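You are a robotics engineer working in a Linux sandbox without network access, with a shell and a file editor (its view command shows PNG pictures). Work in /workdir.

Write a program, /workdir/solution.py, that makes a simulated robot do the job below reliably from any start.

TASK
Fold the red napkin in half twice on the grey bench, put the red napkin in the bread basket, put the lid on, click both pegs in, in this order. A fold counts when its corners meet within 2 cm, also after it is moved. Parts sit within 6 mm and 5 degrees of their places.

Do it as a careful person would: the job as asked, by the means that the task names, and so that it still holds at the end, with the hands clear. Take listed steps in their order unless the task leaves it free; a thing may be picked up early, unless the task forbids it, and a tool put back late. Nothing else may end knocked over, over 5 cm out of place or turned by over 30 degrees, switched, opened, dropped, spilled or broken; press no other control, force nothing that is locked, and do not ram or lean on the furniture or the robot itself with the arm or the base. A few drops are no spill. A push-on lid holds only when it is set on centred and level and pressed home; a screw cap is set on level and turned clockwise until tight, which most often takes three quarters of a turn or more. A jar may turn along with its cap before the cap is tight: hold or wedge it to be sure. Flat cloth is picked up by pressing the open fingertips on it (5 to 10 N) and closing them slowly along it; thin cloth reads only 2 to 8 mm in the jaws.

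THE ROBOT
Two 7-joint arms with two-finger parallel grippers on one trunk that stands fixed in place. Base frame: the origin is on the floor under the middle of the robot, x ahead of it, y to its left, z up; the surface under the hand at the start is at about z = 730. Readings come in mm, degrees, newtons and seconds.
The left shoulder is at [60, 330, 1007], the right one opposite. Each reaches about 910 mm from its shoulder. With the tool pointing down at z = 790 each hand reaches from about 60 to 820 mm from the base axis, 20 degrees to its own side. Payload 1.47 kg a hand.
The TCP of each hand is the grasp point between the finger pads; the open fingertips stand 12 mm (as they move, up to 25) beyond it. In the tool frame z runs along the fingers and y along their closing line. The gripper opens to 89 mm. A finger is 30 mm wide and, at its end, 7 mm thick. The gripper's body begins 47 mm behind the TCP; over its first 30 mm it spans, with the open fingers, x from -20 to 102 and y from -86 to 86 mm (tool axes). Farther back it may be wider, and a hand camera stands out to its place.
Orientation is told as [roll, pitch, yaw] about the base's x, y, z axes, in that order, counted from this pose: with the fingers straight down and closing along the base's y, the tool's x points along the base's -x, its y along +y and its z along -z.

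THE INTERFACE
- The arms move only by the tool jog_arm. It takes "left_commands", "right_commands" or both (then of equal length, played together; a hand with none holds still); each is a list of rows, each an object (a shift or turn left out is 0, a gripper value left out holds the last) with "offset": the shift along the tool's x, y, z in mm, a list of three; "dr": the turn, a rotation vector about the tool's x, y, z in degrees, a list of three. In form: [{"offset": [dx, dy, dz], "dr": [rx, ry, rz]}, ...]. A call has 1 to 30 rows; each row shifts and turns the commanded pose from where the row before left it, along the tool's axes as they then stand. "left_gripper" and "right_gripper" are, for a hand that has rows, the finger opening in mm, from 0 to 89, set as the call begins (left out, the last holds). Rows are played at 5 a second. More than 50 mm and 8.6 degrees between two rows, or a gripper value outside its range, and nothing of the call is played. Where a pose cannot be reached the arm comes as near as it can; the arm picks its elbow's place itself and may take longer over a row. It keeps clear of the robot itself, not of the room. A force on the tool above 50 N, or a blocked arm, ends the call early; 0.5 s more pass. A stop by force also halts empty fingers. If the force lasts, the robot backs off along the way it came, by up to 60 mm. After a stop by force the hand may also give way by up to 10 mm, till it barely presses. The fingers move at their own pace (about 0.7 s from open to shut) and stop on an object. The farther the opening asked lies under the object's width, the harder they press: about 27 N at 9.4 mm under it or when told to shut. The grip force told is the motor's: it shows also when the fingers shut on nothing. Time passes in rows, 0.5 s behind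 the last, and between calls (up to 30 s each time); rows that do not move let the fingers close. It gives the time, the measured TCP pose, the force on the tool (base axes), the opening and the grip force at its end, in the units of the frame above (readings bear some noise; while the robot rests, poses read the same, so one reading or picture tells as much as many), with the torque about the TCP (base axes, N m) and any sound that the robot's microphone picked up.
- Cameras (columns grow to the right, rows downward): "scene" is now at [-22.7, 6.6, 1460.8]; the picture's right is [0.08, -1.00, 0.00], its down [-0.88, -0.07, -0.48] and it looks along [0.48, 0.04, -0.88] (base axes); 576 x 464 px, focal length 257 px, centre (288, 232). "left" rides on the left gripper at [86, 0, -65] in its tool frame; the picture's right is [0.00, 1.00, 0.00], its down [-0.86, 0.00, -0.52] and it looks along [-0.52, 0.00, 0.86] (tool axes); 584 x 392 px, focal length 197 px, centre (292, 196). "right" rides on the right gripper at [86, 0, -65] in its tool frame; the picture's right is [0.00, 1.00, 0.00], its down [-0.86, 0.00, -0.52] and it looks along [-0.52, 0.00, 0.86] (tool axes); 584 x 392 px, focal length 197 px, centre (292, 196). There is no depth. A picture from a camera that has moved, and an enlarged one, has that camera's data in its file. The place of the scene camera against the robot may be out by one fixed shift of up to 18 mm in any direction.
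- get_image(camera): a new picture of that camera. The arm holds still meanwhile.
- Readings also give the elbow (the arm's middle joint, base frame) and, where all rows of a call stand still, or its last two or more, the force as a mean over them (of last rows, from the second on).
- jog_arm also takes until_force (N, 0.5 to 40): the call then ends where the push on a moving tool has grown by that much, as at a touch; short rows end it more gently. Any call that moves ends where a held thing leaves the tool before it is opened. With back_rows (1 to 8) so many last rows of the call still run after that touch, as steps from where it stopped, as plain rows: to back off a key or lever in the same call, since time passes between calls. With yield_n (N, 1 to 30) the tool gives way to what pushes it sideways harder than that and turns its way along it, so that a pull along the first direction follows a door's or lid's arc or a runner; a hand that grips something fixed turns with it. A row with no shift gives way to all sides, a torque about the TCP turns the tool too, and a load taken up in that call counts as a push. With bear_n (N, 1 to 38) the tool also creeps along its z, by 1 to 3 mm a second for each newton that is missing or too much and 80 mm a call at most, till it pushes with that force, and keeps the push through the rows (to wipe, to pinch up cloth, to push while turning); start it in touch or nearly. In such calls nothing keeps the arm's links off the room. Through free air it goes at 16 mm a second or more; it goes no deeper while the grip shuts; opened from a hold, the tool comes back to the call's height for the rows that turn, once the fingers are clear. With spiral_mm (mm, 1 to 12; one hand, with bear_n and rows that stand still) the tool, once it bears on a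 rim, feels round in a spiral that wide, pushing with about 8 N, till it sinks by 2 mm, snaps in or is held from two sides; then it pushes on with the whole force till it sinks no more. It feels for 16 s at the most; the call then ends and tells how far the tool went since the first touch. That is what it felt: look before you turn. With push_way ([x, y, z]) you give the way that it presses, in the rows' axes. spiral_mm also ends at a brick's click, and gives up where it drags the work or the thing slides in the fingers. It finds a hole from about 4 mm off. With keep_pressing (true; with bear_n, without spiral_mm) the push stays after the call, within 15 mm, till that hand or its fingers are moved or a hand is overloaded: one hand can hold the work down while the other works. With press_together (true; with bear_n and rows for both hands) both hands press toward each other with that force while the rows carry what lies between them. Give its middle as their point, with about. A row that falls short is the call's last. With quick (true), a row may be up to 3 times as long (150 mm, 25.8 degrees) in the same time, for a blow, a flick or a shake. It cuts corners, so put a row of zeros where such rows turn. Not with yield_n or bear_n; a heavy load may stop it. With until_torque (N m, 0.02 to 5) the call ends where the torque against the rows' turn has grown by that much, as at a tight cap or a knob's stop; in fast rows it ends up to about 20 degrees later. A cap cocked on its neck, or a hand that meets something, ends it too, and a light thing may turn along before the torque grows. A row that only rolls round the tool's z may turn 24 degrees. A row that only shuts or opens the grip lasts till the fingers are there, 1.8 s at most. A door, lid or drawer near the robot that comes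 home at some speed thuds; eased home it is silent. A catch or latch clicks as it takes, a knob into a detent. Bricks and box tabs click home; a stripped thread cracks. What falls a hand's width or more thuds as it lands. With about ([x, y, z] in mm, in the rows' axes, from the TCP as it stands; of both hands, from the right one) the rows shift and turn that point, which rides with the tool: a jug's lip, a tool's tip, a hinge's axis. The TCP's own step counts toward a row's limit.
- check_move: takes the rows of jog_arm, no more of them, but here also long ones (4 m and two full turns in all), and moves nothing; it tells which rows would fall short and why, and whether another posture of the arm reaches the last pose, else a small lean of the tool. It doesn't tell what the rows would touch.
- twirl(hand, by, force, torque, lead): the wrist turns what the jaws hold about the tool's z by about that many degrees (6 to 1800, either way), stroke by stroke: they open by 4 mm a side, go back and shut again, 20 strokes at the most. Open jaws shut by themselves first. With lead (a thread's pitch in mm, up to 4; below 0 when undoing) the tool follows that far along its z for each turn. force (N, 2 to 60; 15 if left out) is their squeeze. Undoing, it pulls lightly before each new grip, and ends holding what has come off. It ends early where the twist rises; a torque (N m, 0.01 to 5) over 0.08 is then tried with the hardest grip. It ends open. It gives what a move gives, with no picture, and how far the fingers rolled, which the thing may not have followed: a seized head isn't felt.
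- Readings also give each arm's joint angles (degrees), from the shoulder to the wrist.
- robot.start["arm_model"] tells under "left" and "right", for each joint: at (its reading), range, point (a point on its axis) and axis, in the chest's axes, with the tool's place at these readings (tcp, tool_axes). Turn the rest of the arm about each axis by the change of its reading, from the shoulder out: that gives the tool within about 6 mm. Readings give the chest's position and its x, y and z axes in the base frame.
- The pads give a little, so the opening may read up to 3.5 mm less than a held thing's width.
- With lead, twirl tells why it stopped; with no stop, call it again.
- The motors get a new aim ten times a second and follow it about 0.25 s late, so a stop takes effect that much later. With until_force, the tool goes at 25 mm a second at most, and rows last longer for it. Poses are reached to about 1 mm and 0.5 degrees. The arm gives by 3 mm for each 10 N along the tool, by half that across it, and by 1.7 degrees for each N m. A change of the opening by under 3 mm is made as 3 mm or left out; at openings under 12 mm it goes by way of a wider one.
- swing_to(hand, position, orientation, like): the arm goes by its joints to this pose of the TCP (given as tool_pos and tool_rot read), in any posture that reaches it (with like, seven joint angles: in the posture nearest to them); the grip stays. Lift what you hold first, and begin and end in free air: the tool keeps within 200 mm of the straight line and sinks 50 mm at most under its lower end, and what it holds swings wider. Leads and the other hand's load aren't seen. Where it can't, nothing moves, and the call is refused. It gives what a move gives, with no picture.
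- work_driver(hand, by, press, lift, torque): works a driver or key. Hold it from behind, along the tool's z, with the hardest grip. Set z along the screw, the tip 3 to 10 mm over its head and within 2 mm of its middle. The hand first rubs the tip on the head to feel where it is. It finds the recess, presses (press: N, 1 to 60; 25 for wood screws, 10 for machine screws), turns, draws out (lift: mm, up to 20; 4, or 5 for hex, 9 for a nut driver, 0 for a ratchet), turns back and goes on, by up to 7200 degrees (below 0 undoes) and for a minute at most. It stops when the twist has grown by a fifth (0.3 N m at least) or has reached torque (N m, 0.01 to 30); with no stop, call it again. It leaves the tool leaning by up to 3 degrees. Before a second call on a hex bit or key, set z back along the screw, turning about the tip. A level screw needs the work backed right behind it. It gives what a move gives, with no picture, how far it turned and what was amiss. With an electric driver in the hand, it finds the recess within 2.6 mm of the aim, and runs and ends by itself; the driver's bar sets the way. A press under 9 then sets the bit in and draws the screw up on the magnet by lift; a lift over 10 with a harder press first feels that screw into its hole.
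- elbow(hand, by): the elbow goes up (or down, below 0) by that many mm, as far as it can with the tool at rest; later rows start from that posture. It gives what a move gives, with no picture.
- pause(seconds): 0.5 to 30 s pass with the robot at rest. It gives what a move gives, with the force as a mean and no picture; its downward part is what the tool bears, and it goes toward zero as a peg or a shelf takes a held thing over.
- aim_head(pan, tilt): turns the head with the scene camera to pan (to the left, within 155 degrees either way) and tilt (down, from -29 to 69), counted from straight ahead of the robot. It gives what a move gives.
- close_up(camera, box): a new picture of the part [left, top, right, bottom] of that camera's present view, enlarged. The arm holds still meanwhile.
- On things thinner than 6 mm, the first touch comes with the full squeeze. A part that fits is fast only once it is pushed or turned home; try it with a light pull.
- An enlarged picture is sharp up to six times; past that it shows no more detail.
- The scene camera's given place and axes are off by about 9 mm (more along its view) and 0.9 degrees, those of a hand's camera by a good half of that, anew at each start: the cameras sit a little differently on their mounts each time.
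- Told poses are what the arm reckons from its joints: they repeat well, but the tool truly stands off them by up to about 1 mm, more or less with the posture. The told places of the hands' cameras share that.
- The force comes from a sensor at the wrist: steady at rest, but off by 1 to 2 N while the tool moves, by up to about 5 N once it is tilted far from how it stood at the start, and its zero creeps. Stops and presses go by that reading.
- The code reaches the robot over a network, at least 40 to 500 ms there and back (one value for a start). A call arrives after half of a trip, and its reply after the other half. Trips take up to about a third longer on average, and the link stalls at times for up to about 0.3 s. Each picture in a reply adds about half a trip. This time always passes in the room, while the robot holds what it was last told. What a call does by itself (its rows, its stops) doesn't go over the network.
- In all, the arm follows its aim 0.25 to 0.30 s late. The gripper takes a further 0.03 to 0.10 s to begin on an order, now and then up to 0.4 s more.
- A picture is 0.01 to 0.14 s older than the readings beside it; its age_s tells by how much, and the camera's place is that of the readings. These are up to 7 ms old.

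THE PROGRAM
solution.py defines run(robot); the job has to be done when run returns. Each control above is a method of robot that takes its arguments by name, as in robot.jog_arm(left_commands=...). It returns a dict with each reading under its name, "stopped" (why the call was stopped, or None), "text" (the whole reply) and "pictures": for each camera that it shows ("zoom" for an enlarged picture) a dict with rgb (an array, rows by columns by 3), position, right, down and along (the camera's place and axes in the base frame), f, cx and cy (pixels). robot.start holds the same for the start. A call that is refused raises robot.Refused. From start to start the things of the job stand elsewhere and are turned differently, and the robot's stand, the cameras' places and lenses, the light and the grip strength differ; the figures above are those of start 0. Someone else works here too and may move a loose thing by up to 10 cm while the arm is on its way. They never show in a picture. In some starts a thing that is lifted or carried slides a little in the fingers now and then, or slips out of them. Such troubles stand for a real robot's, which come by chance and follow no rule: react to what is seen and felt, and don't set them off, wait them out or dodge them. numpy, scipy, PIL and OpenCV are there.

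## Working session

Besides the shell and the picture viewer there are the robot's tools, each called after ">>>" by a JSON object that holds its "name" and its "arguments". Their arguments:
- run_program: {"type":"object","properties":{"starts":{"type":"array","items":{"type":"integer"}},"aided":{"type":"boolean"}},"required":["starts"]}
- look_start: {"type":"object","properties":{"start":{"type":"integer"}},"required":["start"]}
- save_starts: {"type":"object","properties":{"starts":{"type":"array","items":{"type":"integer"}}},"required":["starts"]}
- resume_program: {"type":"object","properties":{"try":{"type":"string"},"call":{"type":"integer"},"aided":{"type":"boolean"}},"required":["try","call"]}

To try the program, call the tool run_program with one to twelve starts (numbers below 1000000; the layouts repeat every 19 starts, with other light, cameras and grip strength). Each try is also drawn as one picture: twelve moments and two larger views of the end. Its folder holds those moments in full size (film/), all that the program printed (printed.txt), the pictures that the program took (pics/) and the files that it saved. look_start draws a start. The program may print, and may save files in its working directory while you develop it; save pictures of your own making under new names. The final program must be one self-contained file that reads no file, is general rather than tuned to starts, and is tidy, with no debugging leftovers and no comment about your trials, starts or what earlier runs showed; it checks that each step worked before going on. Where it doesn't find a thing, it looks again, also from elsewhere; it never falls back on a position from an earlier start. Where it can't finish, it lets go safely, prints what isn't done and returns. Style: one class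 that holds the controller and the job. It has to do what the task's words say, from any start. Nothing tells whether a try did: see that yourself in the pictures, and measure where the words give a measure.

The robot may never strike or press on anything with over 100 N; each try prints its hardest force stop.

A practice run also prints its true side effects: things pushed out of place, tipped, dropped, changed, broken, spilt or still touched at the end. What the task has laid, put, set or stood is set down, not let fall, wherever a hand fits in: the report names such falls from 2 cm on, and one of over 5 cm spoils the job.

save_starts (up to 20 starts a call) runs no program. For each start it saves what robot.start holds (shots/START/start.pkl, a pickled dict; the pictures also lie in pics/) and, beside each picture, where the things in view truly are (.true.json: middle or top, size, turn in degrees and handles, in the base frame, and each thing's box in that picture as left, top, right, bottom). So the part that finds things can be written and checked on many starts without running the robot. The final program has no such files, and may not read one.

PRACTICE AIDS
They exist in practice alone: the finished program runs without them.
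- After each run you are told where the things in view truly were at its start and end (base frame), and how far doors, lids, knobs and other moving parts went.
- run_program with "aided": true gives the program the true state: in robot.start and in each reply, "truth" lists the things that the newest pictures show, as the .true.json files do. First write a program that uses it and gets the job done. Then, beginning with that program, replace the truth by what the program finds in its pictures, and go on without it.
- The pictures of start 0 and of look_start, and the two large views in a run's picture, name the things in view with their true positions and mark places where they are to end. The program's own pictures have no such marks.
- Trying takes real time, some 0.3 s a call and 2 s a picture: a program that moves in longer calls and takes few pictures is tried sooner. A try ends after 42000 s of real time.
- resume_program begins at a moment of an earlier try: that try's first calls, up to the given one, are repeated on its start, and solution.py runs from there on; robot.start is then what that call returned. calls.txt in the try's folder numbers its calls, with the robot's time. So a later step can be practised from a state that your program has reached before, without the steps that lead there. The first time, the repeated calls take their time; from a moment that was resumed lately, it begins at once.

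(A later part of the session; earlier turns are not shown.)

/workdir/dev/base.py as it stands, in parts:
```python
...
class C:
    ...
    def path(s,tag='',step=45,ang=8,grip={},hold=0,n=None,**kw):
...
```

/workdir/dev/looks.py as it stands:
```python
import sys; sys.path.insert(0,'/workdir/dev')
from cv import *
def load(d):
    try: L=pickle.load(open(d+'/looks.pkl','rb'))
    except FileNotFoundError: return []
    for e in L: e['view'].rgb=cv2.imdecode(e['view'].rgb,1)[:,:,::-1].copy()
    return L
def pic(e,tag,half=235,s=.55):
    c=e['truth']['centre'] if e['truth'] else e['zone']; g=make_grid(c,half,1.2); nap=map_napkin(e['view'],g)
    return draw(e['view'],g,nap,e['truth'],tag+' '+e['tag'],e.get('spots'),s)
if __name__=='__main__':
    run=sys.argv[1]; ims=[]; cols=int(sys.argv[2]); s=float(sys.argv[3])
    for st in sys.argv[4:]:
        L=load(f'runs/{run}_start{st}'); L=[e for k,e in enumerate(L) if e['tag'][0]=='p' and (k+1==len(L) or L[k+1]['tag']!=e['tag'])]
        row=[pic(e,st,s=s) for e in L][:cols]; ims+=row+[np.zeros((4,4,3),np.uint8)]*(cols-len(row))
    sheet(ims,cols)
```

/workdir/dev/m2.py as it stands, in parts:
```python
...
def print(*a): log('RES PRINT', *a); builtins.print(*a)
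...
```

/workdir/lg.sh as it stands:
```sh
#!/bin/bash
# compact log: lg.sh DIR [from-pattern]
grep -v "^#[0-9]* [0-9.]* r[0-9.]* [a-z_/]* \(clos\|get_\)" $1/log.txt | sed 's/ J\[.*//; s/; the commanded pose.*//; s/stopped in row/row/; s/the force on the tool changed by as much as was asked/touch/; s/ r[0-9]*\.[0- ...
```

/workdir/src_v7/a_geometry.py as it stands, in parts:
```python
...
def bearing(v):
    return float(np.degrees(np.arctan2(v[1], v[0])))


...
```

View /workdir/view/m.png

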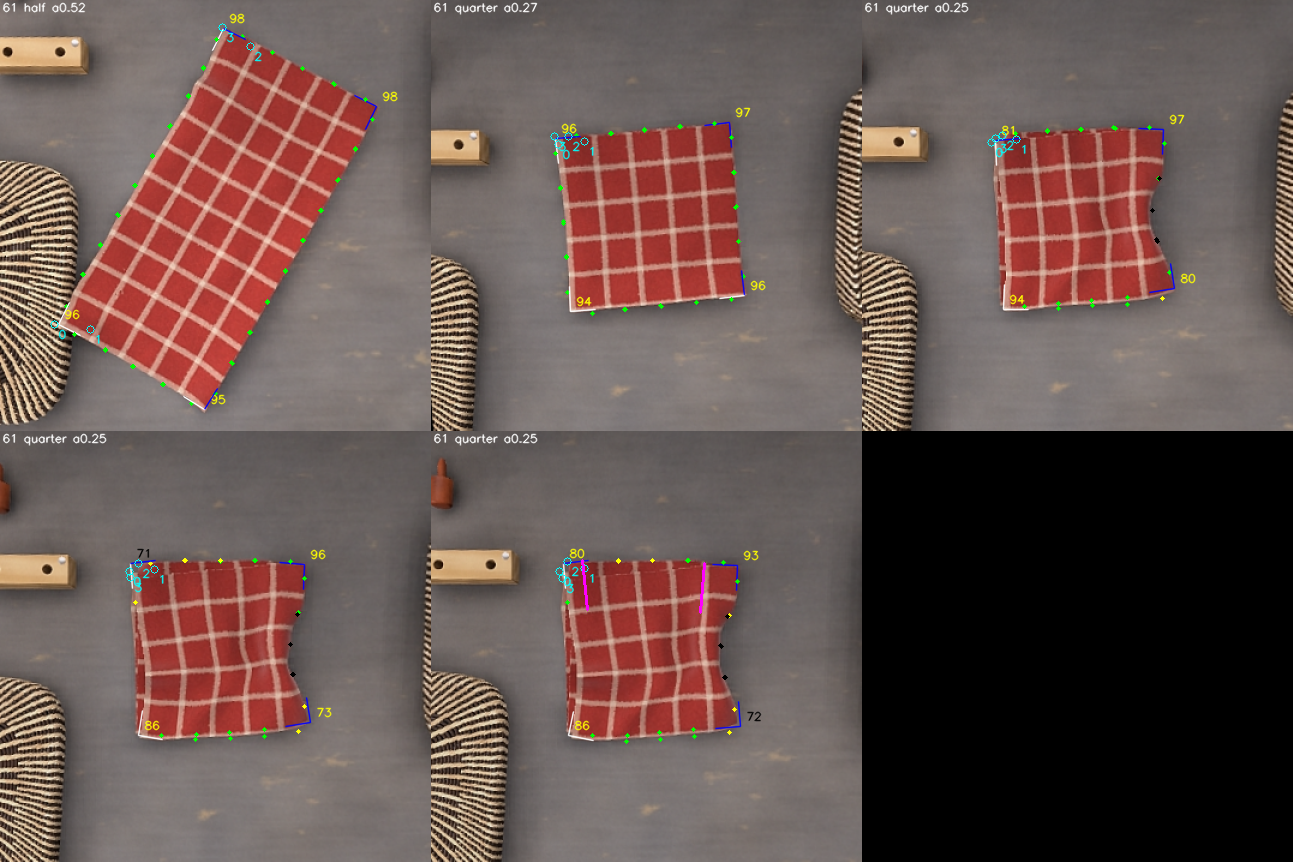

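```bash
cd /workdir; ls runs/116_start61/*.pkl; python - <<'E'
import sys; sys.path.insert(0,'/workdir/dev')
from looks import *
import glob
d=pickle.load(open(sorted(glob.glob('/workdir/runs/116_start61/state_half*'))[0],'rb'))
print(d['lid'].centre,d['lid'].yaw,d['basket'].centre,d['zone'],d['wall'],d['rack'].centre, d['entry'])
for run in ('112','116'):
  for dd in sorted(glob.glob(f'/workdir/runs/{run}_*')):
    f=sorted(glob.glob(dd+'/state_flat*'))
    if f:
        d=pickle.load(open(f[0],'rb')); print(dd[-2:],'lid',d['lid'].centre[:2].round(),round(d['lid'].yaw),'basket',d['basket'].centre[:2].round(),round(d['basket'].yaw),'zone',d['zone'][:2].round(),'near',round(d['wall']-600),'entry',round(bearing(d['entry'])),'rack',d['rack'] and d['rack'].centre[:2].round())
E
./lg.sh runs/116_start61 200 | sed -n '/#118/,/#127/p'; grep -i "lid" runs/116_start61/printed.txt | head; ls runs/116_start61 | head -30
```

```text
runs/116_start61/looks.pkl
runs/116_start61/state_flat107.pkl
runs/116_start61/state_flat111.pkl
runs/116_start61/state_half127.pkl
runs/116_start61/state_quarter148.pkl
runs/116_start61/state_quarter181.pkl
runs/116_start61/state_quarter211.pkl
runs/116_start61/state_quarter244.pkl
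[470. 440. 730.] 175.29349538984113 [ 596.31388808 -228.26050531  730.        ] [505.5  67.  730. ] 871.0 [649. 284. 730.] [-0.0265527  -0.99964741  0.        ]
39 lid [439. 480.] -88 basket [ 464. -425.] 99 zone [482.   0.] near 223 entry -81 rack [601. 284.]
40 lid [461. 369.] -74 basket [ 604. -344.] 117 zone [508.  -2.] near 275 entry -63 rack [651. 234.]
41 lid [378. 339.] -4 basket [ 458. -441.] -136 zone [456. -26.] near 173 entry -136 rack [553. 236.]
43 lid [504. 381.] -178 basket [ 654. -401.] 139 zone [532.  -6.] near 323 entry -41 rack [701. 235.]
44 lid [339. 448.] -84 basket [ 446. -279.] 53 zone [456.  71.] near 173 entry -127 rack [553. 388.]
45 lid [417. 483.] -84 basket [ 569. -304.] -121 zone [480.  43.] near 221 entry -31 rack [602. 387.]
47 lid [398. 599.] 163 basket [ 380. -209.] -99 zone [456. 143.] near 173 entry -99 rack [555. 390.]
48 lid [424. 399.] -9 basket [ 585. -373.] -25 zone [482.   0.] near 223 entry -115 rack [602. 283.]
49 lid [512. 360.] -178 basket [ 632. -360.] 93 zone [532.  -9.] near 323 entry -87 rack [699. 233.]
50 lid [551. 479.] 14 basket [ 551. -292.] 135 zone [482.  48.] near 223 entry -45 rack [603. 279.]
51 lid [396. 504.] -31 basket [ 409. -263.] -176 zone [458.  48.] near 175 entry -86 rack [554. 277.]
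54 lid [473. 365.] -3 basket [ 501. -339.] 80 zone [506.   2.] near 273 entry -100 rack [652. 234.]
55 lid [367. 447.] -106 basket [ 363. -408.] 99 zone [458.   0.] near 175 entry -81 rack [554. 280.]
56 lid [445. 371.] -88 basket [ 505. -441.] 92 zone [506. -18.] near 271 entry -88 rack [649. 235.]
58 lid [438. 479.] -88 basket [ 463. -424.] 100 zone [480.   0.] near 221 entry -80 rack [600. 278.]
59 lid [457. 370.] -74 basket [ 602. -345.] 116 zone [506.  -2.] near 273 entry -64 rack [651. 234.]
60 lid [377. 338.] 176 basket [ 457. -442.] -136 zone [456. -26.] near 171 entry -136 rack [552. 235.]
61 lid [470. 440.] 175 basket [ 596. -228.] 178 zone [506.  67.] near 271 entry -92 rack [649. 284.]
62 lid [504. 380.] -178 basket [ 655. -404.] 139 zone [532.  -7.] near 323 entry -41 rack [701. 234.]
63 lid [339. 451.] -84 basket [ 445. -275.] 53 zone [456.  75.] near 171 entry -127 rack [552. 391.]
64 lid [417. 485.] -84 basket [ 569. -302.] -121 zone [480.  47.] near 221 entry -31 rack [601. 388.]
65 lid [684. 366.] -59 basket [ 654. -431.] 155 zone [612. -60.] near 427 entry -115 rack [798. 181.]
66 lid [396. 600.] 163 basket [ 380. -207.] -99 zone [456. 147.] near 173 entry -99 rack [551. 391.]
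#118 256.6 fold_once/pinch/press/hold left=2 right=2 bear_n=8 l [400.4 68.8 728.8] y180 F[-1.8, 1.8, 12.4][-0.02, 0.19, 0.03] o48.0/2 r [707.4 69.2 732.4] y-180 l[13. 0.] F[-1.4, -0.6, 5.9][-0.1, 0.15
#119 262.4 prepare_napkin/fold_once/pinch/hold left=1 right=1 leftG=0.0 rightG=0.0 bear_n=8 l [401.7 69. 730.6] y-180 F[-0.8, 2.4, 9.7][-0.02, 0.17, 0.0] o2.0/28 r [709. 69. 733.6] y180 l[13. 0.] F[0.
#120 263.3 advance_napkin/prepare_napkin/fold_once/pinch left=1 right=1 l [399.6 69. 738.3] y180 F[0.5, 0.3, -0.2] o2.0/28 r [707.2 67.7 738.1] y180 l[13. 0.] F[0.1, 0.1, 0.2] o2.3/7
RES op [2.0, 2.3]
#121 269.5 advance_napkin/prepare_napkin/fold_once/lay_fold left=24 right=24 l [434. 304.5 911.4] y150 F[0.5, 0.7, -0.4] o2.0/28 r [697. 152.6 910.3] y150 l[19. 14.] F[0.4, 0.5, 0.2] o2.3/7
RES hanging [[421, 314, 27], [422, 312, 34], [715, 145, 21], [721, 159, 25]] max 339 open 0.1 top 199.0 op 2.0 2.3
#123 273.1 advance_napkin/prepare_napkin/fold_once/lay_fold left=13 right=13 l [329.7 126.9 740. ] y150 F[0.7, 0.6, -0.1] o2.0/28 r [595.3 -23.8 738.5] y150 F[0.0, 0.2, 0.3] o2.3/7
#124 274.5 prepare_napkin/fold_once/lay_fold/hold left=1 right=1 leftG=44.0 rightG=44.0 l [329.6 127.1 739.9] y150 F[0.4, 0.6, -0.3] o44.1/0 r [595.2 -23.8 738.3] y150 F[0.0, 0.1, 0.1] o43.7/0
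#125 276.4 advance_napkin/prepare_napkin/fold_once/lay_fold left=6 right=6 l [311.9 92.5 810. ] y150 F[0.9, 0.6, 0.2] o44.1/0 r [574.7 -60.3 810.7] y150 F[-0.1, -0.2, 0.3] o43.7/0
#126 281.2 advance_napkin/view_napkin/travel left=20 right=20 l [ 495.6 42.3 1102.8] y-90 l[-0. 13.] F[0.5, 0.2, -0.2] o44.1/0 r [ 400.6 -440.4 1009.5] y90 F[-0.1, -0.2, 0.3] o43.7/0
RES f1 call 127 t 281 sides 34 321 33 332 diag 331 325 open 0.51 top 27.0
RES half call 127 t 281 sides 34 321 33 332 diag 331 325 open 0.51 top 27.0
MARK half127 call 127 t 281.2
RES === half true 34 seen 13
#128 285.0 fold_again/make_room/rest/travel left=12 l [ 400.8 440.7 1009.3] y-90 F[0.3, 0.6, -0.3] o44.1/0
#129 288.7 pinch_fold/pinch/press/travel right=15 rightG=47.0 r [463.5 47.5 756.2] y60 l[ 7. 12.] F[0.1, 0.3, 0.2] o46.8/0
#130 290.4 fold_again/pinch_fold/pinch/press right=4 until_force=12 r [463.8 46.6 734. ] y60 l[ 7. 12.] F[0.0, 0.1, 0.5] o46.8/0
#131 291.5 pinch_fold/pinch/press/hold right=2 bear_n=12 r [465.2 47.6 731.6] y60 l[ 7. 12.] F[-4.8, -4.1, 14.4][-0.19, 0.28, 0.04] o48.0/4
#132 297.3 fold_again/pinch_fold/pinch/hold right=1 rightG=0.0 bear_n=12 r [465.2 50.4 733.7] y60 l[ 7. 12.] F[-2.3, 0.4, 10.8][-0.08, 0.13, -0.03] o4.3/9
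#133 298.2 advance_napkin/fold_again/pinch_fold/pinch right=1 r [463.8 48.3 738.9] y60 l[ 7. 12.] F[-0.2, 0.0, 0.3] o3.9/7
RES op [3.9]
#134 301.5 advance_napkin/fold_again/travel left=12 leftG=47.0 l [528.5 159. 773.9] y-120 l[ -7. -12.] F[0.6, 0.1, -0.6] o46.8/0
#135 304.5 advance_napkin/fold_again left=11 right=11 l [502.1 117.1 743.8] y-120 l[ -7. -12.] F[0.6, 0.7, -0.8] o46.8/0 r [437.9 4.3 744.8] y60 l[3. 5.] F[0.0, 0.1, 0.3] o3.9/8
#137 306.2 advance_napkin/fold_again/hold left=1 leftG=0.0 l [502.1 117.2 743.7] y-120 l[ -7. -12.] F[0.7, 0.4, -0.7] o3.5/28
RES === ridge 3.9 3.5
#139 312.8 advance_napkin/fold_again/lay_fold left=24 right=24 l [730.4 131.3 910.9] y-90 l[ 3. -14.] F[0.3, 0.1, -0.7] o3.5/28 r [729.8 0.6 910.5] y90 l[12. 14.] F[0.0, 0.4, 0.1] o3.9/8
RES hanging [[718, 161, 34], [712, 135, 36], [722, 153, 31], [747, 166, 36]] max 46 open 0.06 top 204.0 op 3.5 3.9
#141 316.7 advance_napkin/fold_again/lay_fold left=14 right=14 l [526.5 132.1 755. ] y-90 l[ 40. -13.] F[1.6, 0.0, 1.2] o3.5/28 r [526.6 0.7 754.8] y90 l[40. 14.] F[0.4, 1.1, -0.2] o3.9/8
#142 317.8 advance_napkin/fold_again/lay_fold/hold left=1 right=1 leftG=32.57142857142857 rightG=32.57142857142857 l [526.4 132.2 754.9] y-90 l[ 40. -13.] F[1.7, 0.5, 1.2] o32.8/0 r [526.6 1.5 754.8] 
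#143 320.7 advance_napkin/fold_again/lay_fold left=5 right=5 l [485.7 131.5 810.2] y-90 l[ 12. -13.] F[1.1, 0.5, 0.1] o32.8/0 r [485.8 1.7 810.1] y90 l[12. 14.] F[0.4, 0.2, 0.6] o32.8/0
#144 324.1 ease_arms/make_room/rest/travel right=13 r [ 399.2 -440.2 1009.3] y90 F[0.1, 0.0, 0.3] o32.8/0
#145 327.0 advance_napkin/ease_arms/straighten left=10 l [ 379.3 330.3 1079.6] y-90 F[0.4, 0.3, -0.6] o32.8/0
#146 331.1 advance_napkin/ease_arms/straighten swin hand=left position=[380.0, 330.0, 1105.0] orientation=[0, 0, 200] like=[5, -10, 0, 120, 0, 70, 0] l [ 379.9 329.8 1080.1] y-160 F[0.8, 0.3, -0.1] o3
#147 334.5 advance_napkin/view_napkin/travel left=13 right=13 l [ 550.2 3.5 1103.1] y-90 l[ 8. 13.] F[0.7, 0.7, -0.2] o32.8/0 r [ 400. -439.8 1010.5] y90 F[0.0, 0.1, 0.4] o32.8/0
RES f2 call 148 t 334 sides 26 16 26 25 diag 12 35 open 0.26 top 26.0
RES quarter call 148 t 334 sides 26 16 26 25 diag 12 35 open 0.26 top 26.0
MARK quarter148 call 148 t 334.5
RES === quarter true 35 seen 8
#149 338.6 look/make_room/rest/travel left=13 l [ 400. 440.5 1011.7] y-90 F[0.7, 0.5, -0.2] o32.8/0
#150 341.9 advance_napkin/locate/look/travel right=12 r [ 597. -165.1 1048.5] y90 l[ -0. -13.] F[-0.1, -0.5, 0.2] o32.8/0
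#152 346.8 put_napkin/scoop/press/travel right=16 rightG=72.0 r [593.5 17.6 747.8] y-175 l[-0. 1.] F[0.0, -0.3, 0.4] o72.2/0
#153 348.4 advance_napkin/put_napkin/scoop/press right=4 until_force=12 r [594.1 17.2 725. ] y-175 l[0. 2.] F[0.0, -0.1, 0.4] o72.2/0
#154 349.5 put_napkin/scoop/press/hold right=2 bear_n=12 r [594.4 18.2 724. ] y-175 l[0. 2.] F[-2.0, -2.8, 11.8][-0.33, 0.16, -0.04] o73.3/4
#155 350.6 advance_napkin/put_napkin/scoop right=2 rightG=60.0 bear_n=12 r [595.1 22.1 727.3] y-175 l[-0. 2.] F[-1.5, -6.6, 15.9][-0.43, 0.15, -0.01] o60.8/6
#156 352.4 advance_napkin/put_napkin/scoop right=2 rightG=46.0 bear_n=12 r [593.9 30.4 729.8] y-175 l[-0. 3.] F[2.5, -4.9, 14.3][-0.28, 0.06, 0.06] o43.7/4
#157 353.5 advance_napkin/put_napkin/scoop right=2 r [589.7 34.4 729.5] y-175 l[0. 1.] F[2.4, 1.1, 7.5] o42.9/1
RES === scoop 42.9
#159 355.6 advance_napkin/put_napkin/scoop/hold right=1 rightG=0.0 r [590. 34.2 733.1] y-175 l[-0. 1.] F[-1.5, -2.5, 15.2] o14.0/27
#160 356.7 advance_napkin/put_napkin/scoop right=2 r [586.8 32.1 735.4] y-175 F[0.1, 0.1, 0.7] o13.3/24
RES === scoop 13.3
#162 358.5 advance_napkin/put_napkin/scoop/unpinch right=4 until_force=6 r [588.4 32.4 733.4] y-175 F[-0.1, -0.2, 2.6] o13.3/24 > row 4 (right hand): touch
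#163 359.6 put_napkin/scoop/unpinch/hold right=2 bear_n=10 r [588.5 32.8 732.5] y-175 l[-0. 1.] F[-0.5, -1.7, 8.1][0.01, 0.05, 0.01] o13.3/24
#164 361.5 put_napkin/scoop/unpinch/hold right=4 rightG=47.0 bear_n=10 r [588.4 33.1 728.7] y-175 l[-0. 1.] F[-0.8, -1.0, 9.3][-0.06, 0.06, -0.04] o48.4/2
RES PRINT Trying again: not all layers of the napkin were caught
#165 363.9 recover/put_back/hold left=1 right=1 leftG=50.8 rightG=66.4 l [ 399.9 440.4 1011.3] y-90 F[0.9, 0.6, -0.2] o50.7/0 r [588.5 32.8 729.5] y-175 l[-0. 1.] F[-0.3, 0.0, 0.4] o66.3/0
#166 365.2 recover/put_back left=3 right=3 l [ 399.6 440.4 1070.9] y-90 F[0.6, 0.4, -0.6] o50.3/0 r [587.6 32.8 782.9] y-175 F[-0.2, -0.1, 0.4] o66.3/0
#167 369.0 recover/rest/travel left=15 right=15 l [ 399.8 440.2 1010. ] y-90 F[0.9, 0.5, -0.2] o50.7/0 r [ 400.7 -440.4 1009.3] y90 F[0.0, 0.1, 0.3] o66.3/0
#168 371.3 recover/ease_arms/straighten right=4 r [ 380.8 -330.7 1080. ] y90 F[0.1, -0.2, 0.2] o66.3/0
#169 375.3 recover/ease_arms/straighten swin hand=right position=[380.0, -330.0, 1105.0] orientation=[0, 0, 160] like=[5, -10, 0, 120, 0, 70, 0] r [ 380.3 -330.9 1079.7] y160 F[-0.2, 0.1, 0.2] o66.3/0
#170 378.8 recover/survey/travel left=13 right=13 l [ 390.6 490.2 1129.5] y-90 F[0.8, 0.2, -0.5] o50.7/0 r [ 389.9 -450. 1130.4] y90 F[0.2, 0.0, 0.2] o66.3/0
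#173 382.9 recover/survey/travel left=14 l [ 391. 80.5 1129.4] y-90 F[0.7, 0.6, -0.5] o50.7/0
#175 386.4 look/make_room/rest/travel left=11 l [ 399.4 440.9 1011. ] y-90 F[0.7, 0.4, -0.7] o50.7/0
#176 390.4 note_weaves/locate/look/travel right=12 r [ 600.9 -198.6 1045.4] y89 l[ -0. -13.] F[0.2, 0.0, -0.1] o66.3/0
#178 392.9 note_weaves/locate/look/travel left=7 l [ 426.8 324.9 1018.6] y-90 l[-0. 13.] F[0.5, 0.6, -0.7] o50.7/0
#180 397.1 advance_napkin/view_napkin/travel left=12 right=12 l [ 553.9 23.6 1103.1] y-90 l[ 6. 13.] F[0.5, 0.4, -0.4] o50.7/0 r [ 401.1 -440.5 1010.1] y90 F[0.1, 0.1, 0.2] o66.3/0
RES f2 call 181 t 397 sides 25 14 26 26 diag 13 30 open 0.25 top 26.0
RES quarter call 181 t 397 sides 25 14 26 26 diag 13 30 open 0.25 top 26.0
MARK quarter181 call 181 t 397.1
RES === quarter true 30 seen 10
#182 401.1 look/make_room/rest/travel left=13 l [ 400.2 440.4 1011. ] y-90 F[0.4, 0.4, -0.4] o50.7/0
#183 404.3 advance_napkin/locate/look/travel right=12 r [ 596.3 -164.5 1045.8] y90 l[ -0. -13.] F[0.1, -0.3, 0.2] o66.3/0
#185 408.8 put_napkin/scoop/press/travel right=15 rightG=72.0 r [587.5 26.7 747.9] y-176 l[-0. 2.] F[0.2, 0.0, 0.1] o72.5/0
#186 410.4 advance_napkin/put_napkin/scoop/press right=4 until_force=12 r [589.3 26.7 726.3] y-176 l[-0. 2.] F[0.1, 0.1, 0.3] o72.5/0
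#187 411.6 put_napkin/scoop/press/hold right=2 bear_n=12 r [589.7 27.9 723.7] y-177 l[-0. 1.] F[-4.3, -3.0, 11.5][-0.25, 0.11, -0.1] o74.1/4
#188 412.7 advance_napkin/put_napkin/scoop right=2 rightG=60.0 bear_n=12 r [591.7 30.3 726.7] y-176 l[0. 2.] F[-1.6, -5.4, 14.3][-0.33, 0.17, 0.09] o62.4/6
#189 414.1 advance_napkin/put_napkin/scoop right=3 rightG=46.0 bear_n=12 r [590.6 38.9 730.6] y-176 l[0. 3.] F[2.7, -4.4, 11.8][-0.18, 0.12, 0.03] o37.1/4
#190 415.3 advance_napkin/put_napkin/scoop right=2 r [585.5 43.7 729.8] y-176 l[-0. 1.] F[1.7, 0.8, 7.1] o44.9/1
RES === scoop 44.9
#192 417.6 advance_napkin/put_napkin/scoop/hold right=1 rightG=0.0 r [584.4 44.2 732. ] y-176 l[-0. 1.] F[-1.1, -1.1, 11.0] o13.7/28
#193 418.7 advance_napkin/put_napkin/scoop right=2 r [582.2 41.5 735.8] y-176 l[-1. 1.] F[0.1, 0.0, 0.4] o12.5/24
RES === scoop 12.5
#195 420.6 advance_napkin/put_napkin/scoop/unpinch right=4 until_force=6 r [583.1 42.4 732.9] y-176 l[-0. 1.] F[0.5, 0.6, 1.8] o12.5/24 > row 4 (right hand): touch
#196 421.7 put_napkin/scoop/unpinch/hold right=2 bear_n=10 r [583.4 42.6 732.5] y-176 l[-1. 1.] F[-0.7, -0.1, 7.7][0.02, 0.04, 0.01] o12.5/24
#197 423.6 put_napkin/scoop/unpinch/hold right=4 rightG=47.0 bear_n=10 r [583.5 42.4 728.5] y-177 l[-0. 1.] F[-2.4, -2.3, 10.0][-0.1, -0.01, -0.08] o48.8/3
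RES PRINT Trying again: not all layers of the napkin were caught
#198 425.7 recover/put_back/hold left=1 right=1 leftG=68.7 rightG=66.8 l [ 400.4 440.1 1010.9] y-90 F[0.6, 0.2, -0.5] o68.6/0 r [583.7 41.8 729.4] y-177 l[-0. 1.] F[0.5, -0.1, 0.4] o66.3/0
#199 427.1 recover/put_back left=3 right=3 l [ 400. 439.8 1070.5] y-90 F[0.9, 0.6, -0.5] o68.6/0 r [582.4 42. 783. ] y-177 l[-1. 1.] F[0.2, 0.1, 0.3] o66.3/0
#200 431.1 recover/rest/travel left=16 right=16 l [ 400.2 440.3 1009.4] y-90 F[0.4, 0.5, -0.7] o68.6/0 r [ 402.2 -440.5 1011.1] y90 F[0.5, 0.2, 0.3] o66.3/0
#201 433.6 recover/survey/travel left=9 right=9 l [ 479.7 580.8 1129.6] y-90 F[0.8, 0.0, -0.2] o68.6/0 r [ 480.5 -359.7 1128.8] y90 F[0.2, 0.2, 0.4] o66.3/0
#204 437.9 recover/survey/travel left=14 l [ 481.5 169.4 1130.9] y-90 F[0.5, 0.4, -0.8] o68.6/0
#206 441.1 note_weaves/locate/look/travel right=10 r [ 600.5 -164. 1045.9] y90 l[ -0. -13.] F[0.4, 0.0, 0.2] o66.3/0
#208 444.0 note_weaves/locate/look/travel left=9 l [ 430.2 341.9 1018.3] y-90 l[ 0. 13.] F[0.6, 0.4, -0.9] o68.6/0
#210 448.2 advance_napkin/view_napkin/travel left=12 right=12 l [ 556. 34.2 1102.1] y-90 l[ 5. 13.] F[0.7, 0.8, -0.3] o68.6/0 r [ 400.5 -440.6 1009.9] y90 F[0.1, 0.3, 0.2] o66.3/0
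RES f2 call 211 t 448 sides 25 17 25 23 diag 12 31 open 0.25 top 22.0
RES quarter call 211 t 448 sides 25 17 25 23 diag 12 31 open 0.25 top 22.0
MARK quarter211 call 211 t 448.2
RES === quarter true 31 seen 15
#212 451.9 look/make_room/rest/travel left=12 l [ 399.7 439.9 1011.1] y-90 F[0.4, -0.2, -0.4] o68.6/0
#213 455.4 advance_napkin/locate/look/travel right=12 r [ 596.5 -165. 1047.2] y90 l[ 0. -13.] F[0.1, 0.1, 0.0] o66.3/0
#215 460.5 put_napkin/scoop/press/travel right=15 rightG=72.0 r [579.8 35.2 747.8] y-179 l[0. 1.] F[0.2, 0.3, 0.2] o71.8/0
#216 462.3 advance_napkin/put_napkin/scoop/press right=4 until_force=12 r [581.2 36.4 725.5] y-179 l[0. 2.] F[0.1, 0.2, 0.3] o71.8/0
#217 463.4 put_napkin/scoop/press/hold right=2 bear_n=12 r [581.2 37.5 724. ] y-179 l[0. 1.] F[-4.6, -3.7, 12.7][-0.36, 0.2, -0.1] o73.3/5
#218 464.6 advance_napkin/put_napkin/scoop right=2 rightG=60.0 bear_n=12 r [583.9 40.2 726.8] y-179 l[-0. 2.] F[-3.4, -6.3, 16.0][-0.52, 0.09, -0.09] o61.6/6
#219 465.7 advance_napkin/put_napkin/scoop right=2 rightG=46.0 bear_n=12 r [583.8 46.6 729.3] y-179 l[0. 2.] F[2.0, -7.3, 14.0][-0.46, 0.13, 0.08] o47.2/4
#220 466.8 advance_napkin/put_napkin/scoop right=2 r [576.8 54.6 729.2] y-179 l[-0. 1.] F[-0.1, 0.3, 5.8] o46.4/1
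RES === scoop 46.4
#222 469.6 advance_napkin/put_napkin/scoop/hold right=1 rightG=0.0 r [576.5 54.9 732. ] y-179 l[-0. 1.] F[-0.3, -0.3, 10.0] o12.5/25
#223 470.9 advance_napkin/put_napkin/scoop right=2 r [575.4 52.7 736.6] y-179 l[-1. 1.] F[0.2, 0.2, 0.2] o12.1/23
RES === scoop 12.1
#225 472.8 advance_napkin/put_napkin/scoop/unpinch right=4 until_force=6 r [576.2 53.7 732.7] y-179 l[-1. 1.] F[0.2, 0.0, 1.5] o12.1/23 > row 4 (right hand): touch
#226 473.9 put_napkin/scoop/unpinch/hold right=2 bear_n=10 r [575.9 54. 732.3] y-179 l[-0. 1.] F[-0.7, -1.1, 8.0][-0.01, 0.02, -0.02] o12.1/23
#227 475.8 put_napkin/scoop/unpinch/hold right=4 rightG=47.0 bear_n=10 r [576.1 54.2 728.7] y-179 l[-0. 1.] F[-1.1, -1.0, 9.0][-0.1, -0.01, -0.07] o48.0/1
RES PRINT Trying again: not all layers of the napkin were caught
#228 477.8 recover/put_back/hold left=1 right=1 leftG=86.6 rightG=66.0 l [ 399.8 439.8 1011.3] y-90 F[0.6, 0.3, -0.3] o87.0/0 r [576.1 53.7 729.9] y-179 l[-0. 1.] F[0.1, 0.3, 0.5] o65.9/0
#229 479.3 recover/put_back left=3 right=3 l [ 399.6 439.7 1071.2] y-90 F[0.7, 0.4, -0.7] o87.0/0 r [574.8 54.1 782.6] y-179 l[-1. 1.] F[0.2, 0.0, 0.3] o65.9/0
#230 483.4 recover/rest/travel left=16 right=16 l [ 399.7 439.6 1010.2] y-90 F[0.8, 0.2, -0.7] o87.0/0 r [ 401.7 -440.4 1010.2] y90 F[0.1, 0.2, 0.5] o65.9/0
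#231 485.0 recover/ease_arms/straighten right=4 r [ 380.4 -330.2 1080.8] y90 F[0.1, -0.5, 0.8] o65.9/0
#232 488.7 recover/ease_arms/straighten swin hand=right position=[380.0, -330.0, 1105.0] orientation=[0, 0, 160] like=[5, -10, 0, 120, 0, 70, 0] r [ 380.5 -331. 1079.6] y160 F[0.2, 0.1, 0.4] o65.9/0
#233 492.1 recover/survey/travel left=13 right=13 l [ 440.6 540.3 1129. ] y-90 F[0.4, 0.6, -1.2] o87.0/0 r [ 440.1 -399.1 1130. ] y90 F[0.2, 0.2, 0.3] o65.9/0
#236 496.3 recover/survey/travel left=14 l [ 439.5 130.3 1132.2] y-90 F[1.1, 0.7, -1.0] o87.0/0
#238 499.6 look/make_room/rest/travel left=10 l [ 399.6 439.6 1009.7] y-90 F[0.3, 0.3, -0.6] o87.0/0
#239 503.3 note_weaves/locate/look/travel right=11 r [ 598.5 -173.6 1048.5] y90 l[ -0. -13.] F[0.1, 0.0, 0.0] o65.9/0
#241 505.9 note_weaves/locate/look/travel left=7 l [ 428.5 328.4 1018.2] y-90 l[ 0. 13.] F[0.4, 0.4, -1.0] o87.0/0
#243 510.0 advance_napkin/view_napkin/travel left=12 right=12 l [ 557.6 44.7 1102.5] y-90 l[ 3. 13.] F[1.1, 0.8, -0.8] o87.0/0 r [ 400.7 -440.6 1009.1] y90 F[0.2, -0.1, 0.2] o65.9/0
RES f2 call 244 t 510 sides 25 19 21 24 diag 17 31 open 0.25 top 22.0
RES quarter call 244 t 510 sides 25 19 21 24 diag 17 31 open 0.25 top 22.0
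MARK quarter244 call 244 t 510.0
RES === quarter true 31 seen 18
RES TOP
RES holds {'left': 0, 'right': 0} 1 [(array([639., 172.]), 276, array([ 2., -17.])), (array([636., 54.]), 86, array([ 1., 17.]))]
#245 516.5 spread/pinch/press/travel left=16 right=16 leftG=50.0 rightG=50.0 l [638.8 174.1 757. ] y-84 l[ 2. -17.] F[1.0, 0.4, -0.5] o49.5/0 r [635. 53.9 754.2] y86 l[ 1. 17.] F[0.3, 0.5, 0.6] o49.9/
#246 518.9 advance_napkin/spread/pinch/press left=4 right=4 until_force=8 l [639.4 171.7 734.6] y-84 l[ 2. -16.] F[1.9, 0.9, 2.7] o49.5/1 r [635.1 54.8 734.2] y86 l[ 1. 17.] F[0.2, 0.4, 2.0] o49.9/0
#247 520.0 spread/pinch/press/hold left=2 right=2 bear_n=8 l [639.7 171.5 734.2] y-84 l[ 2. -16.] F[0.4, 2.2, 6.0][-0.05, 0.4, -0.1] o49.9/1 r [635.5 55. 733.8] y86 l[ 1. 17.] F[-0.7, -0.5, 6.2][-0.12
#248 525.8 advance_napkin/spread/pinch/hold left=1 right=1 leftG=0.0 rightG=0.0 bear_n=8 l [641.7 169.8 736.3] y-84 l[ 2. -17.] F[0.9, 0.4, 8.0][-0.06, 0.21, -0.04] o3.9/28 r [636.6 55.9 735.8] y86 l[
#249 527.5 advance_napkin/spread/pinch left=1 right=1 l [639.7 171. 742.8] y-84 l[ 2. -17.] F[0.8, -1.0, -0.5] o3.9/28 r [635. 56.2 741.2] y86 l[ 1. 17.] F[0.4, 1.8, 0.8] o6.6/10
RES op [3.9, 6.6]
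#250 531.9 advance_napkin/spread left=18 right=18 l [ 270.4 127.4 1115. ] y-90 l[ -0. -17.] F[1.4, -1.5, -1.1] o3.9/28 r [ 270.5 9.7 1114.8] y90 l[-0. 16.] F[0.7, 2.5, -0.2] o6.6/10
#251 533.2 advance_napkin/spread left=9 right=9 until_force=3.5 l [ 269.8 130.4 1116.2] y-90 l[ -0. -15.] F[0.5, 0.1, -1.0] o3.9/27 r [ 269.7 7.2 1116.2] y90 l[-0. 15.] F[0.4, 0.6, 0.5] o5.9/7 > row 2
#252 537.6 advance_napkin/spread left=18 right=18 l [696.3 127.8 746.5] y-90 l[ 0. -16.] F[0.8, -2.8, 0.2] o3.9/28 r [696.3 1.8 744.4] y90 l[ 2. 16.] F[0.1, 3.6, 1.6] o5.9/8
#253 538.9 advance_napkin/spread/hold left=1 right=1 leftG=60.0 rightG=60.0 l [697.7 130.5 745.9] y-90 l[ 0. -16.] F[0.8, 0.5, -1.1] o60.1/0 r [697.1 -0.3 744.3] y90 l[ 2. 16.] F[0.4, 0.3, 0.7] o60.5/
#254 540.1 advance_napkin/spread left=2 right=2 l [704.7 126.7 799.7] y-90 l[ -0. -16.] F[1.1, 0.8, -1.3] o60.1/0 r [705.2 7.1 800.8] y90 l[ 4. 16.] F[0.2, 0.2, 0.5] o60.5/0
#255 544.2 advance_napkin/view_napkin/travel left=17 right=17 l [ 500.1 2.6 1103.5] y-90 l[ 1. 13.] F[0.6, 0.9, -0.7] o60.1/0 r [ 399. -440.3 1008.4] y90 F[0.2, 0.0, 0.5] o60.5/0
RES p1 call 256 t 544 sides 133 24 25 155 diag 155 38 open 0.24 top 29.0
#257 547.8 measure_lid/locate/look/travel left=12 l [ 428.3 317.4 1018.5] y-90 l[ 0. 13.] F[0.6, 0.9, -0.8] o60.1/0
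#259 550.7 prepare_napkin/clear_zone/carry_lid/travel left=8 leftG=50.0 l [428.2 381.2 839.6] y-94 F[0.6, 0.4, -0.8] o49.9/0
#261 552.3 prepare_napkin/clear_zone/carry_lid/take_knob left=2 leftG=50.0 l [427.2 380.5 785.6] y-94 F[0.8, 0.8, -0.2] o49.9/0
#262 553.9 prepare_napkin/clear_zone/carry_lid/take_knob left=4 until_force=8 l [427. 381. 764.1] y-94 F[0.7, 0.7, -0.4] o49.9/0
#263 555.2 clear_zone/carry_lid/take_knob/hold left=1 leftG=0.0 l [427. 381. 764.3] y-94 F[0.6, 0.6, -0.6] o32.0/28
#264 556.8 advance_napkin/prepare_napkin/clear_zone/carry_lid left=4 l [427.1 381. 838.8] y-94 F[0.7, 0.2, -2.4] o32.0/28
#265 558.7 advance_napkin/prepare_napkin/clear_zone/carry_lid left=2 l [429.6 439.8 838.6] y-94 F[0.9, 0.3, -2.6] o32.0/27
#266 560.4 clear_zone/carry_lid/set_down/travel left=4 l [429.8 439.1 790.6] y-94 F[0.7, 0.7, -2.7] o32.0/28
#267 562.8 prepare_napkin/clear_zone/carry_lid/set_down left=8 until_force=4.0 l [430.4 440. 764. ] y-94 F[-0.7, 0.5, 2.0] o32.0/28 > row 8 (left hand): touch
#268 564.0 clear_zone/carry_lid/let_go/hold left=1 leftG=50.0 l [430.5 440. 764. ] y-94 F[0.2, 0.5, -0.6] o49.5/0
#269 565.3 prepare_napkin/clear_zone/carry_lid/let_go left=3 l [430.5 440.1 823.7] y-94 F[1.4, 0.8, -0.8] o49.5/0
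#270 569.4 advance_napkin/view_napkin/travel left=16 right=16 l [ 576.5 -5.3 1106.9] y-90 l[14. 13.] F[1.1, 0.6, 0.2] o49.5/0 r [ 399.5 -440.2 1009.6] y90 F[0.5, 0.3, 0.5] o60.5/0
RES p1 call 271 t 569 sides 133 24 25 155 diag 155 38 open 0.24 top 29.0
RES TOP
RES holds {'left': 0, 'right': 0} 1 [(array([675., 114.]), 212, array([-11., -7.])), (array([599., 4.]), 79, array([ 2., 13.]))]
#272 575.4 spread/pinch/press/travel left=15 right=15 leftG=50.0 rightG=50.0 l [676.2 115.4 756.3] y-148 l[-11. -7.] F[0.3, 0.6, -1.6] o49.5/0 r [597.9 5.9 757.7] y80 l[ 3. 13.] F[0.4, 0.3, 0.7] o50.3
#273 577.1 prepare_napkin/spread/pinch/press left=5 right=5 until_force=8 l [674.7 114.4 733. ] y-148 l[-11. -7.] F[0.0, 0.8, 0.9] o49.5/1 r [599. 4.3 733. ] y79 l[ 2. 13.] F[0.2, 0.1, 2.3] o50.3/0
#274 578.2 spread/pinch/press/hold left=2 right=2 bear_n=8 l [675.3 113.5 732.2] y-148 l[-10. -7.] F[-0.2, 1.0, 6.6][-0.19, 0.15, -0.02] o50.3/2 r [600.7 4.7 732.2] y79 l[ 3. 13.] F[0.7, -0.3, 4.8][-0
#275 584.0 prepare_napkin/spread/pinch/hold left=1 right=1 leftG=0.0 rightG=0.0 bear_n=8 l [675.1 111.7 734. ] y-148 l[-10. -7.] F[1.1, -0.6, 7.6][-0.2, 0.18, -0.01] o4.3/6 r [602.2 7.2 735.1] y79 l[ 
#276 586.3 advance_napkin/prepare_napkin/spread/pinch left=1 right=1 l [673.4 113.3 738.9] y-148 l[-11. -7.] F[0.8, -0.6, -1.4] o2.3/28 r [599.4 5.9 740.1] y79 l[ 2. 13.] F[1.0, 1.2, 1.6] o4.3/28
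RES op [2.3, 4.3]
#277 590.8 advance_napkin/prepare_napkin/spread left=18 right=18 l [ 270.3 133. 1115.7] y-90 l[ -0. -12.] F[1.3, -0.7, -0.4] o2.3/28 r [ 269.2 0.9 1115.9] y90 l[-0. 12.] F[0.1, 0.9, 0.6] o4.3/28
#278 592.3 advance_napkin/prepare_napkin/spread left=7 right=7 until_force=3.5 l [ 270.5 139.7 1115.6] y-90 l[ -0. -11.] F[1.3, -2.5, -1.2] o2.3/28 r [ 269.5 -5. 1115.5] y90 l[-0. 11.] F[0.3, 3.2, 0.9
#279 596.6 advance_napkin/prepare_napkin/spread left=18 right=18 l [695.4 141.1 746.2] y-90 l[ 0. -11.] F[1.2, -4.2, -0.4] o2.7/28 r [695.5 -6.1 746. ] y90 l[ 1. 11.] F[0.4, 5.0, 2.2] o4.3/28
#280 598.9 advance_napkin/prepare_napkin/spread/hold left=1 right=1 leftG=60.0 rightG=60.0 l [694.6 139.2 745.3] y-90 l[ -0. -11.] F[1.2, 0.5, -0.5] o59.7/0 r [695.9 -4.2 746. ] y90 l[ 1. 11.] F[0.5, 
#281 600.0 advance_napkin/prepare_napkin/spread left=2 right=2 l [707.3 143.5 800.2] y-90 l[ 0. -11.] F[1.3, 0.2, -0.7] o59.7/0 r [705.9 -9.1 797.7] y89 l[ 4. 10.] F[0.7, 0.4, 0.5] o60.1/0
#282 604.2 advance_napkin/view_napkin/travel left=17 right=17 l [ 499.4 3.2 1102.2] y-90 l[ 1. 13.] F[1.1, 0.4, -0.7] o59.7/0 r [ 401.3 -440.8 1010. ] y90 F[0.6, 0.1, 0.6] o60.1/0
RES p2 call 283 t 604 sides 77 215 32 309 diag 280 241 open 0.31 top 37.0
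RES holds {'left': 0, 'right': 0} -1 [(array([658., 105.]), 204, array([-5., -2.])), (array([523., 11.]), 56, array([3., 4.]))]
#284 610.6 spread/pinch/press/travel left=15 right=15 leftG=50.0 rightG=50.0 l [658.6 104.3 753.4] y-156 l[-4. -2.] F[1.2, 0.2, -0.9] o49.5/0 r [524.4 10.1 754.2] y56 l[3. 5.] F[0.7, 0.3, 0.4] o49.9/0
#285 613.1 prepare_napkin/spread/pinch/press left=4 right=4 until_force=8 l [657.3 104.5 731.6] y-156 l[-4. -2.] F[0.9, 0.3, 0.4] o49.5/0 r [521.7 10.9 730.5] y56 l[3. 4.] F[0.7, 0.2, 1.0] o49.9/1
#286 614.2 spread/pinch/press/hold left=2 right=2 bear_n=8 l [658.2 103. 730.4] y-156 l[-4. -3.] F[1.6, 0.3, 4.9][-0.27, 0.0, 0.01] o50.3/2 r [523.8 12.3 729.5] y56 l[3. 4.] F[-0.1, -1.3, 7.5][-0.18, 
#287 620.0 prepare_napkin/spread/pinch/hold left=1 right=1 leftG=0.0 rightG=0.0 bear_n=8 l [657.5 101.1 733. ] y-156 l[-4. -2.] F[0.8, -0.5, 7.7][-0.24, 0.07, -0.01] o5.9/11 r [525.3 12.9 731.7] y56 l
#288 621.0 advance_napkin/prepare_napkin/spread/pinch left=1 right=1 l [656.3 104.2 738.3] y-156 l[-5. -2.] F[0.9, 0.4, -1.0] o3.5/4 r [522.2 11. 737.7] y56 l[3. 4.] F[0.8, 0.2, 0.4] o2.0/28
RES op [3.5, 2.0]
#289 625.3 advance_napkin/prepare_napkin/spread left=14 right=14 l [ 761.6 148.6 1115.9] y-90 l[23. -6.] F[1.7, 0.5, 0.4] o3.5/4 r [ 760.2 -15.5 1115.3] y90 l[30. 13.] F[0.8, 0.8, 0.1] o2.0/28
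#290 627.0 advance_napkin/prepare_napkin/spread left=8 right=8 until_force=3.5 l [ 761.2 160.7 1115.3] y-90 l[23. -6.] F[1.6, 0.0, 0.0] o3.1/3 r [ 760.2 -26.8 1116.6] y90 l[30. 13.] F[0.8, 1.8, 0.2] o
#291 630.7 advance_napkin/prepare_napkin/spread left=15 right=15 l [421. 160.9 744. ] y-90 F[0.7, -1.3, -0.5] o3.5/3 r [419.3 -27.4 744.3] y90 F[0.9, 1.7, 0.5] o2.0/28
#292 632.3 advance_napkin/prepare_napkin/spread/hold left=1 right=1 leftG=60.0 rightG=60.0 l [421.5 161.7 744.5] y-90 F[0.9, 0.3, -1.0] o59.7/0 r [419.3 -28.4 744.7] y90 F[0.7, 0.2, 0.3] o60.1/0
#293 633.5 advance_napkin/prepare_napkin/spread left=2 right=2 l [411. 159. 800.7] y-90 F[1.1, 0.4, -0.4] o59.7/0 r [411.4 -25.3 799.4] y90 F[0.5, -0.1, 0.4] o60.1/0
Traceback (most recent call last): File "solution.py", line 1865, in run try: main(job) ~~~~^^^^^ File "solution.py", line 1986, in main JOB = job; job.run() ~~~~~~~^^ File "solution.py", line 1810, i
<run_path>.Enough
calls.txt
film
film.png
log.txt
looks.pkl
pics
printed.txt
solution.py
state_flat107.pkl
state_flat111.pkl
state_half127.pkl
state_quarter148.pkl
state_quarter181.pkl
state_quarter211.pkl
state_quarter244.pkl
tip_01.png
tip_02.png
tip_03.png
tip_04.png
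tip_05.png
tip_06.png
tip_07.png
tip_08.png
```

```bash
cd /workdir; sed -n 1,75p src/b_things.py; cat dev/cv.py | head -30
```

```text
# ---------------------------------------------------------------- finding the rigid things

def colours(image, seen):
    """Masks of the job's materials on a map, judged against the grey of the bench."""
    smooth = cv2.GaussianBlur(image, (0, 0), .8)
    light = smooth.max(2)
    plain = cv2.morphologyEx(light, cv2.MORPH_GRADIENT, disc(4)) < .2 * light
    grey = smooth[seen & plain & (smooth.min(2) > .75 * light) & (light > 35)]
    tint = np.median(grey / grey.mean(1, keepdims=True), 0) if len(grey) > 200 else np.ones(3)
    r, g, b = np.moveaxis(smooth / tint, -1, 0)
    strength, hue = (r - b) / (r + g + b + 15), (g - b) / np.maximum(r - b, 1)
    return SimpleNamespace(
        strength=strength, hue=hue, red=r, redness=(r - g) / (r + g + 10),
        napkin=seen & (strength > .09) & (hue < .16),
        peg=seen & (strength > .2) & (hue > .17) & (hue < .33),
        wood=seen & (strength > .09) & (hue > .29) & (hue < .49),
        straw=seen & (strength > .055) & (hue >= .49))


def find_wall(views):
    """The x at which the bench ends at the brighter wall."""
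    grid = make_grid((880, 0), (240, 560), 2.)
    rises = []
    for view in views:
        image, seen = top_view(view, grid)
        light = np.log(image.mean(2) + 10)
        light[~seen] = np.nan
        rise = light[3:] - light[:-3]
        rises.append(np.where(np.isfinite(rise).sum(1) > 60, np.nanmedian(np.c_[rise, np.zeros(len(rise))], 1), 0))
    rise = np.mean(rises, 0)
    if rise.max() < .08:
        return None
    first = int(np.argmax(rise > min(.6 * rise.max(), .15)))
    return float(grid.origin[0] + grid.step * (first + rise[first:first + 4].argmax() + 1.5))


def find_weave(view, grid):
    """Middle and turn (by quarters) of the big woven squares that a picture shows."""
    image, seen = top_view(view, grid, 35.)
    straw = ndimage.gaussian_filter(colours(image, seen).straw.astype(float), 5 / grid.step) > .3
    found = []
    for blob in blobs(morph(ndimage.binary_fill_holes(straw), cv2.MORPH_OPEN, 30 / grid.step)):
        if blob.sum() * grid.step ** 2 > 170 ** 2:
            middle, sides, turn = cv2.minAreaRect(grid.xy[blob].astype(np.float32))
            found.append(SimpleNamespace(centre=at(middle), yaw=turn, whole=min(sides) > 225))
    return found


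def find_holes(view, near, height, radius, reach):
    """Round holes in wood within reach of a point, at a known height, as (score, point), best first."""
    grid = make_grid(near, reach, .7)
    image, seen = top_view(view, grid, height)
    look = colours(image, seen)
    wood = morph(look.wood, cv2.MORPH_OPEN, 2).astype(np.float32)
    span = np.arange(-int((radius + 6) / grid.step), int((radius + 6) / grid.step) + 1) * grid.step
    distance = np.hypot(*np.meshgrid(span, span))

    def ring(values, inner, outer):
        weight = np.clip(np.minimum(distance - inner, outer - distance) / grid.step + .5, 0, 1)
        return cv2.filter2D(values.astype(np.float32), -1, (weight / weight.sum()).astype(np.float32))

    red = np.log(look.red + 8)
    step = ring(red, radius, radius + 1.8) - ring(red, radius - 1.8, radius)
    score = ndimage.gaussian_filter(step, .7) * (ring(wood, radius + 1.5, radius + 5) > .55)
    peaks = np.argwhere((score == ndimage.maximum_filter(score, 21)) & (score > .1))
    found = []
    for i, j in peaks:
        patch = np.maximum(score[max(i - 2, 0):i + 3, max(j - 2, 0):j + 3] - .75 * score[i, j], 0)
        middle = vec(max(i - 2, 0), max(j - 2, 0)) + ndimage.center_of_mass(patch)
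        found.append((float(score[i, j]), at(grid.origin + middle * grid.step, height)))
    return sorted(found, key=lambda hole: -hole[0])


from lib import *
def draw(view,grid,nap,truth=None,tag='',spots=None,s=1):
    im=np.clip(top_view(view,grid,2)[0],0,255).astype(np.uint8); im=cv2.resize(show(im),None,fx=s*grid.step,fy=s*grid.step,interpolation=cv2.INTER_AREA)
    def P(p):
        q=(vec(*grid.shape)-1-cells(grid,p))*s*grid.step; return int(q[1]),int(q[0])
    T=lambda t,p,c:cv2.putText(im,t,p,0,.38,c,1,cv2.LINE_AA)
    if nap is not None:
        for c in find_corners(nap):
            if c.fit<.5: continue
            T(f'{c.fit*100:.0f}',P(c.tip+vec(6,-6,0)),(255,255,0) if c.fit>.72 else (0,0,0))
            if c.fit<.65: continue
            for j in (0,1):
                cv2.line(im,P(c.tip),P(c.tip+25*c.ways[j]),(255,255,255) if c.cream[j] else (0,0,255),1,cv2.LINE_AA)
                for k in follow_edge(nap,c,j): cv2.circle(im,P(k.point),2,(0,255,0) if k.flat>.65 else (255,255,0) if k.flat>.45 else (0,0,0),-1)
    if truth:
        for k,p in enumerate(truth['own_corners']): q=lift_to(view,p,2); cv2.circle(im,P(q),4,(0,255,255),1); T(str(k),P(q+vec(-14,-4,0)),(0,255,255))
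    for p in spots or []: cv2.line(im,P(p.tip+25*heading(p.yaw+90)),P(p.tip-25*heading(p.yaw+90)),(255,0,255),2)
    T(tag+(f" a{nap.area/340**2:.2f}" if nap is not None else ''),(2,11),(255,255,255))
    return im
```

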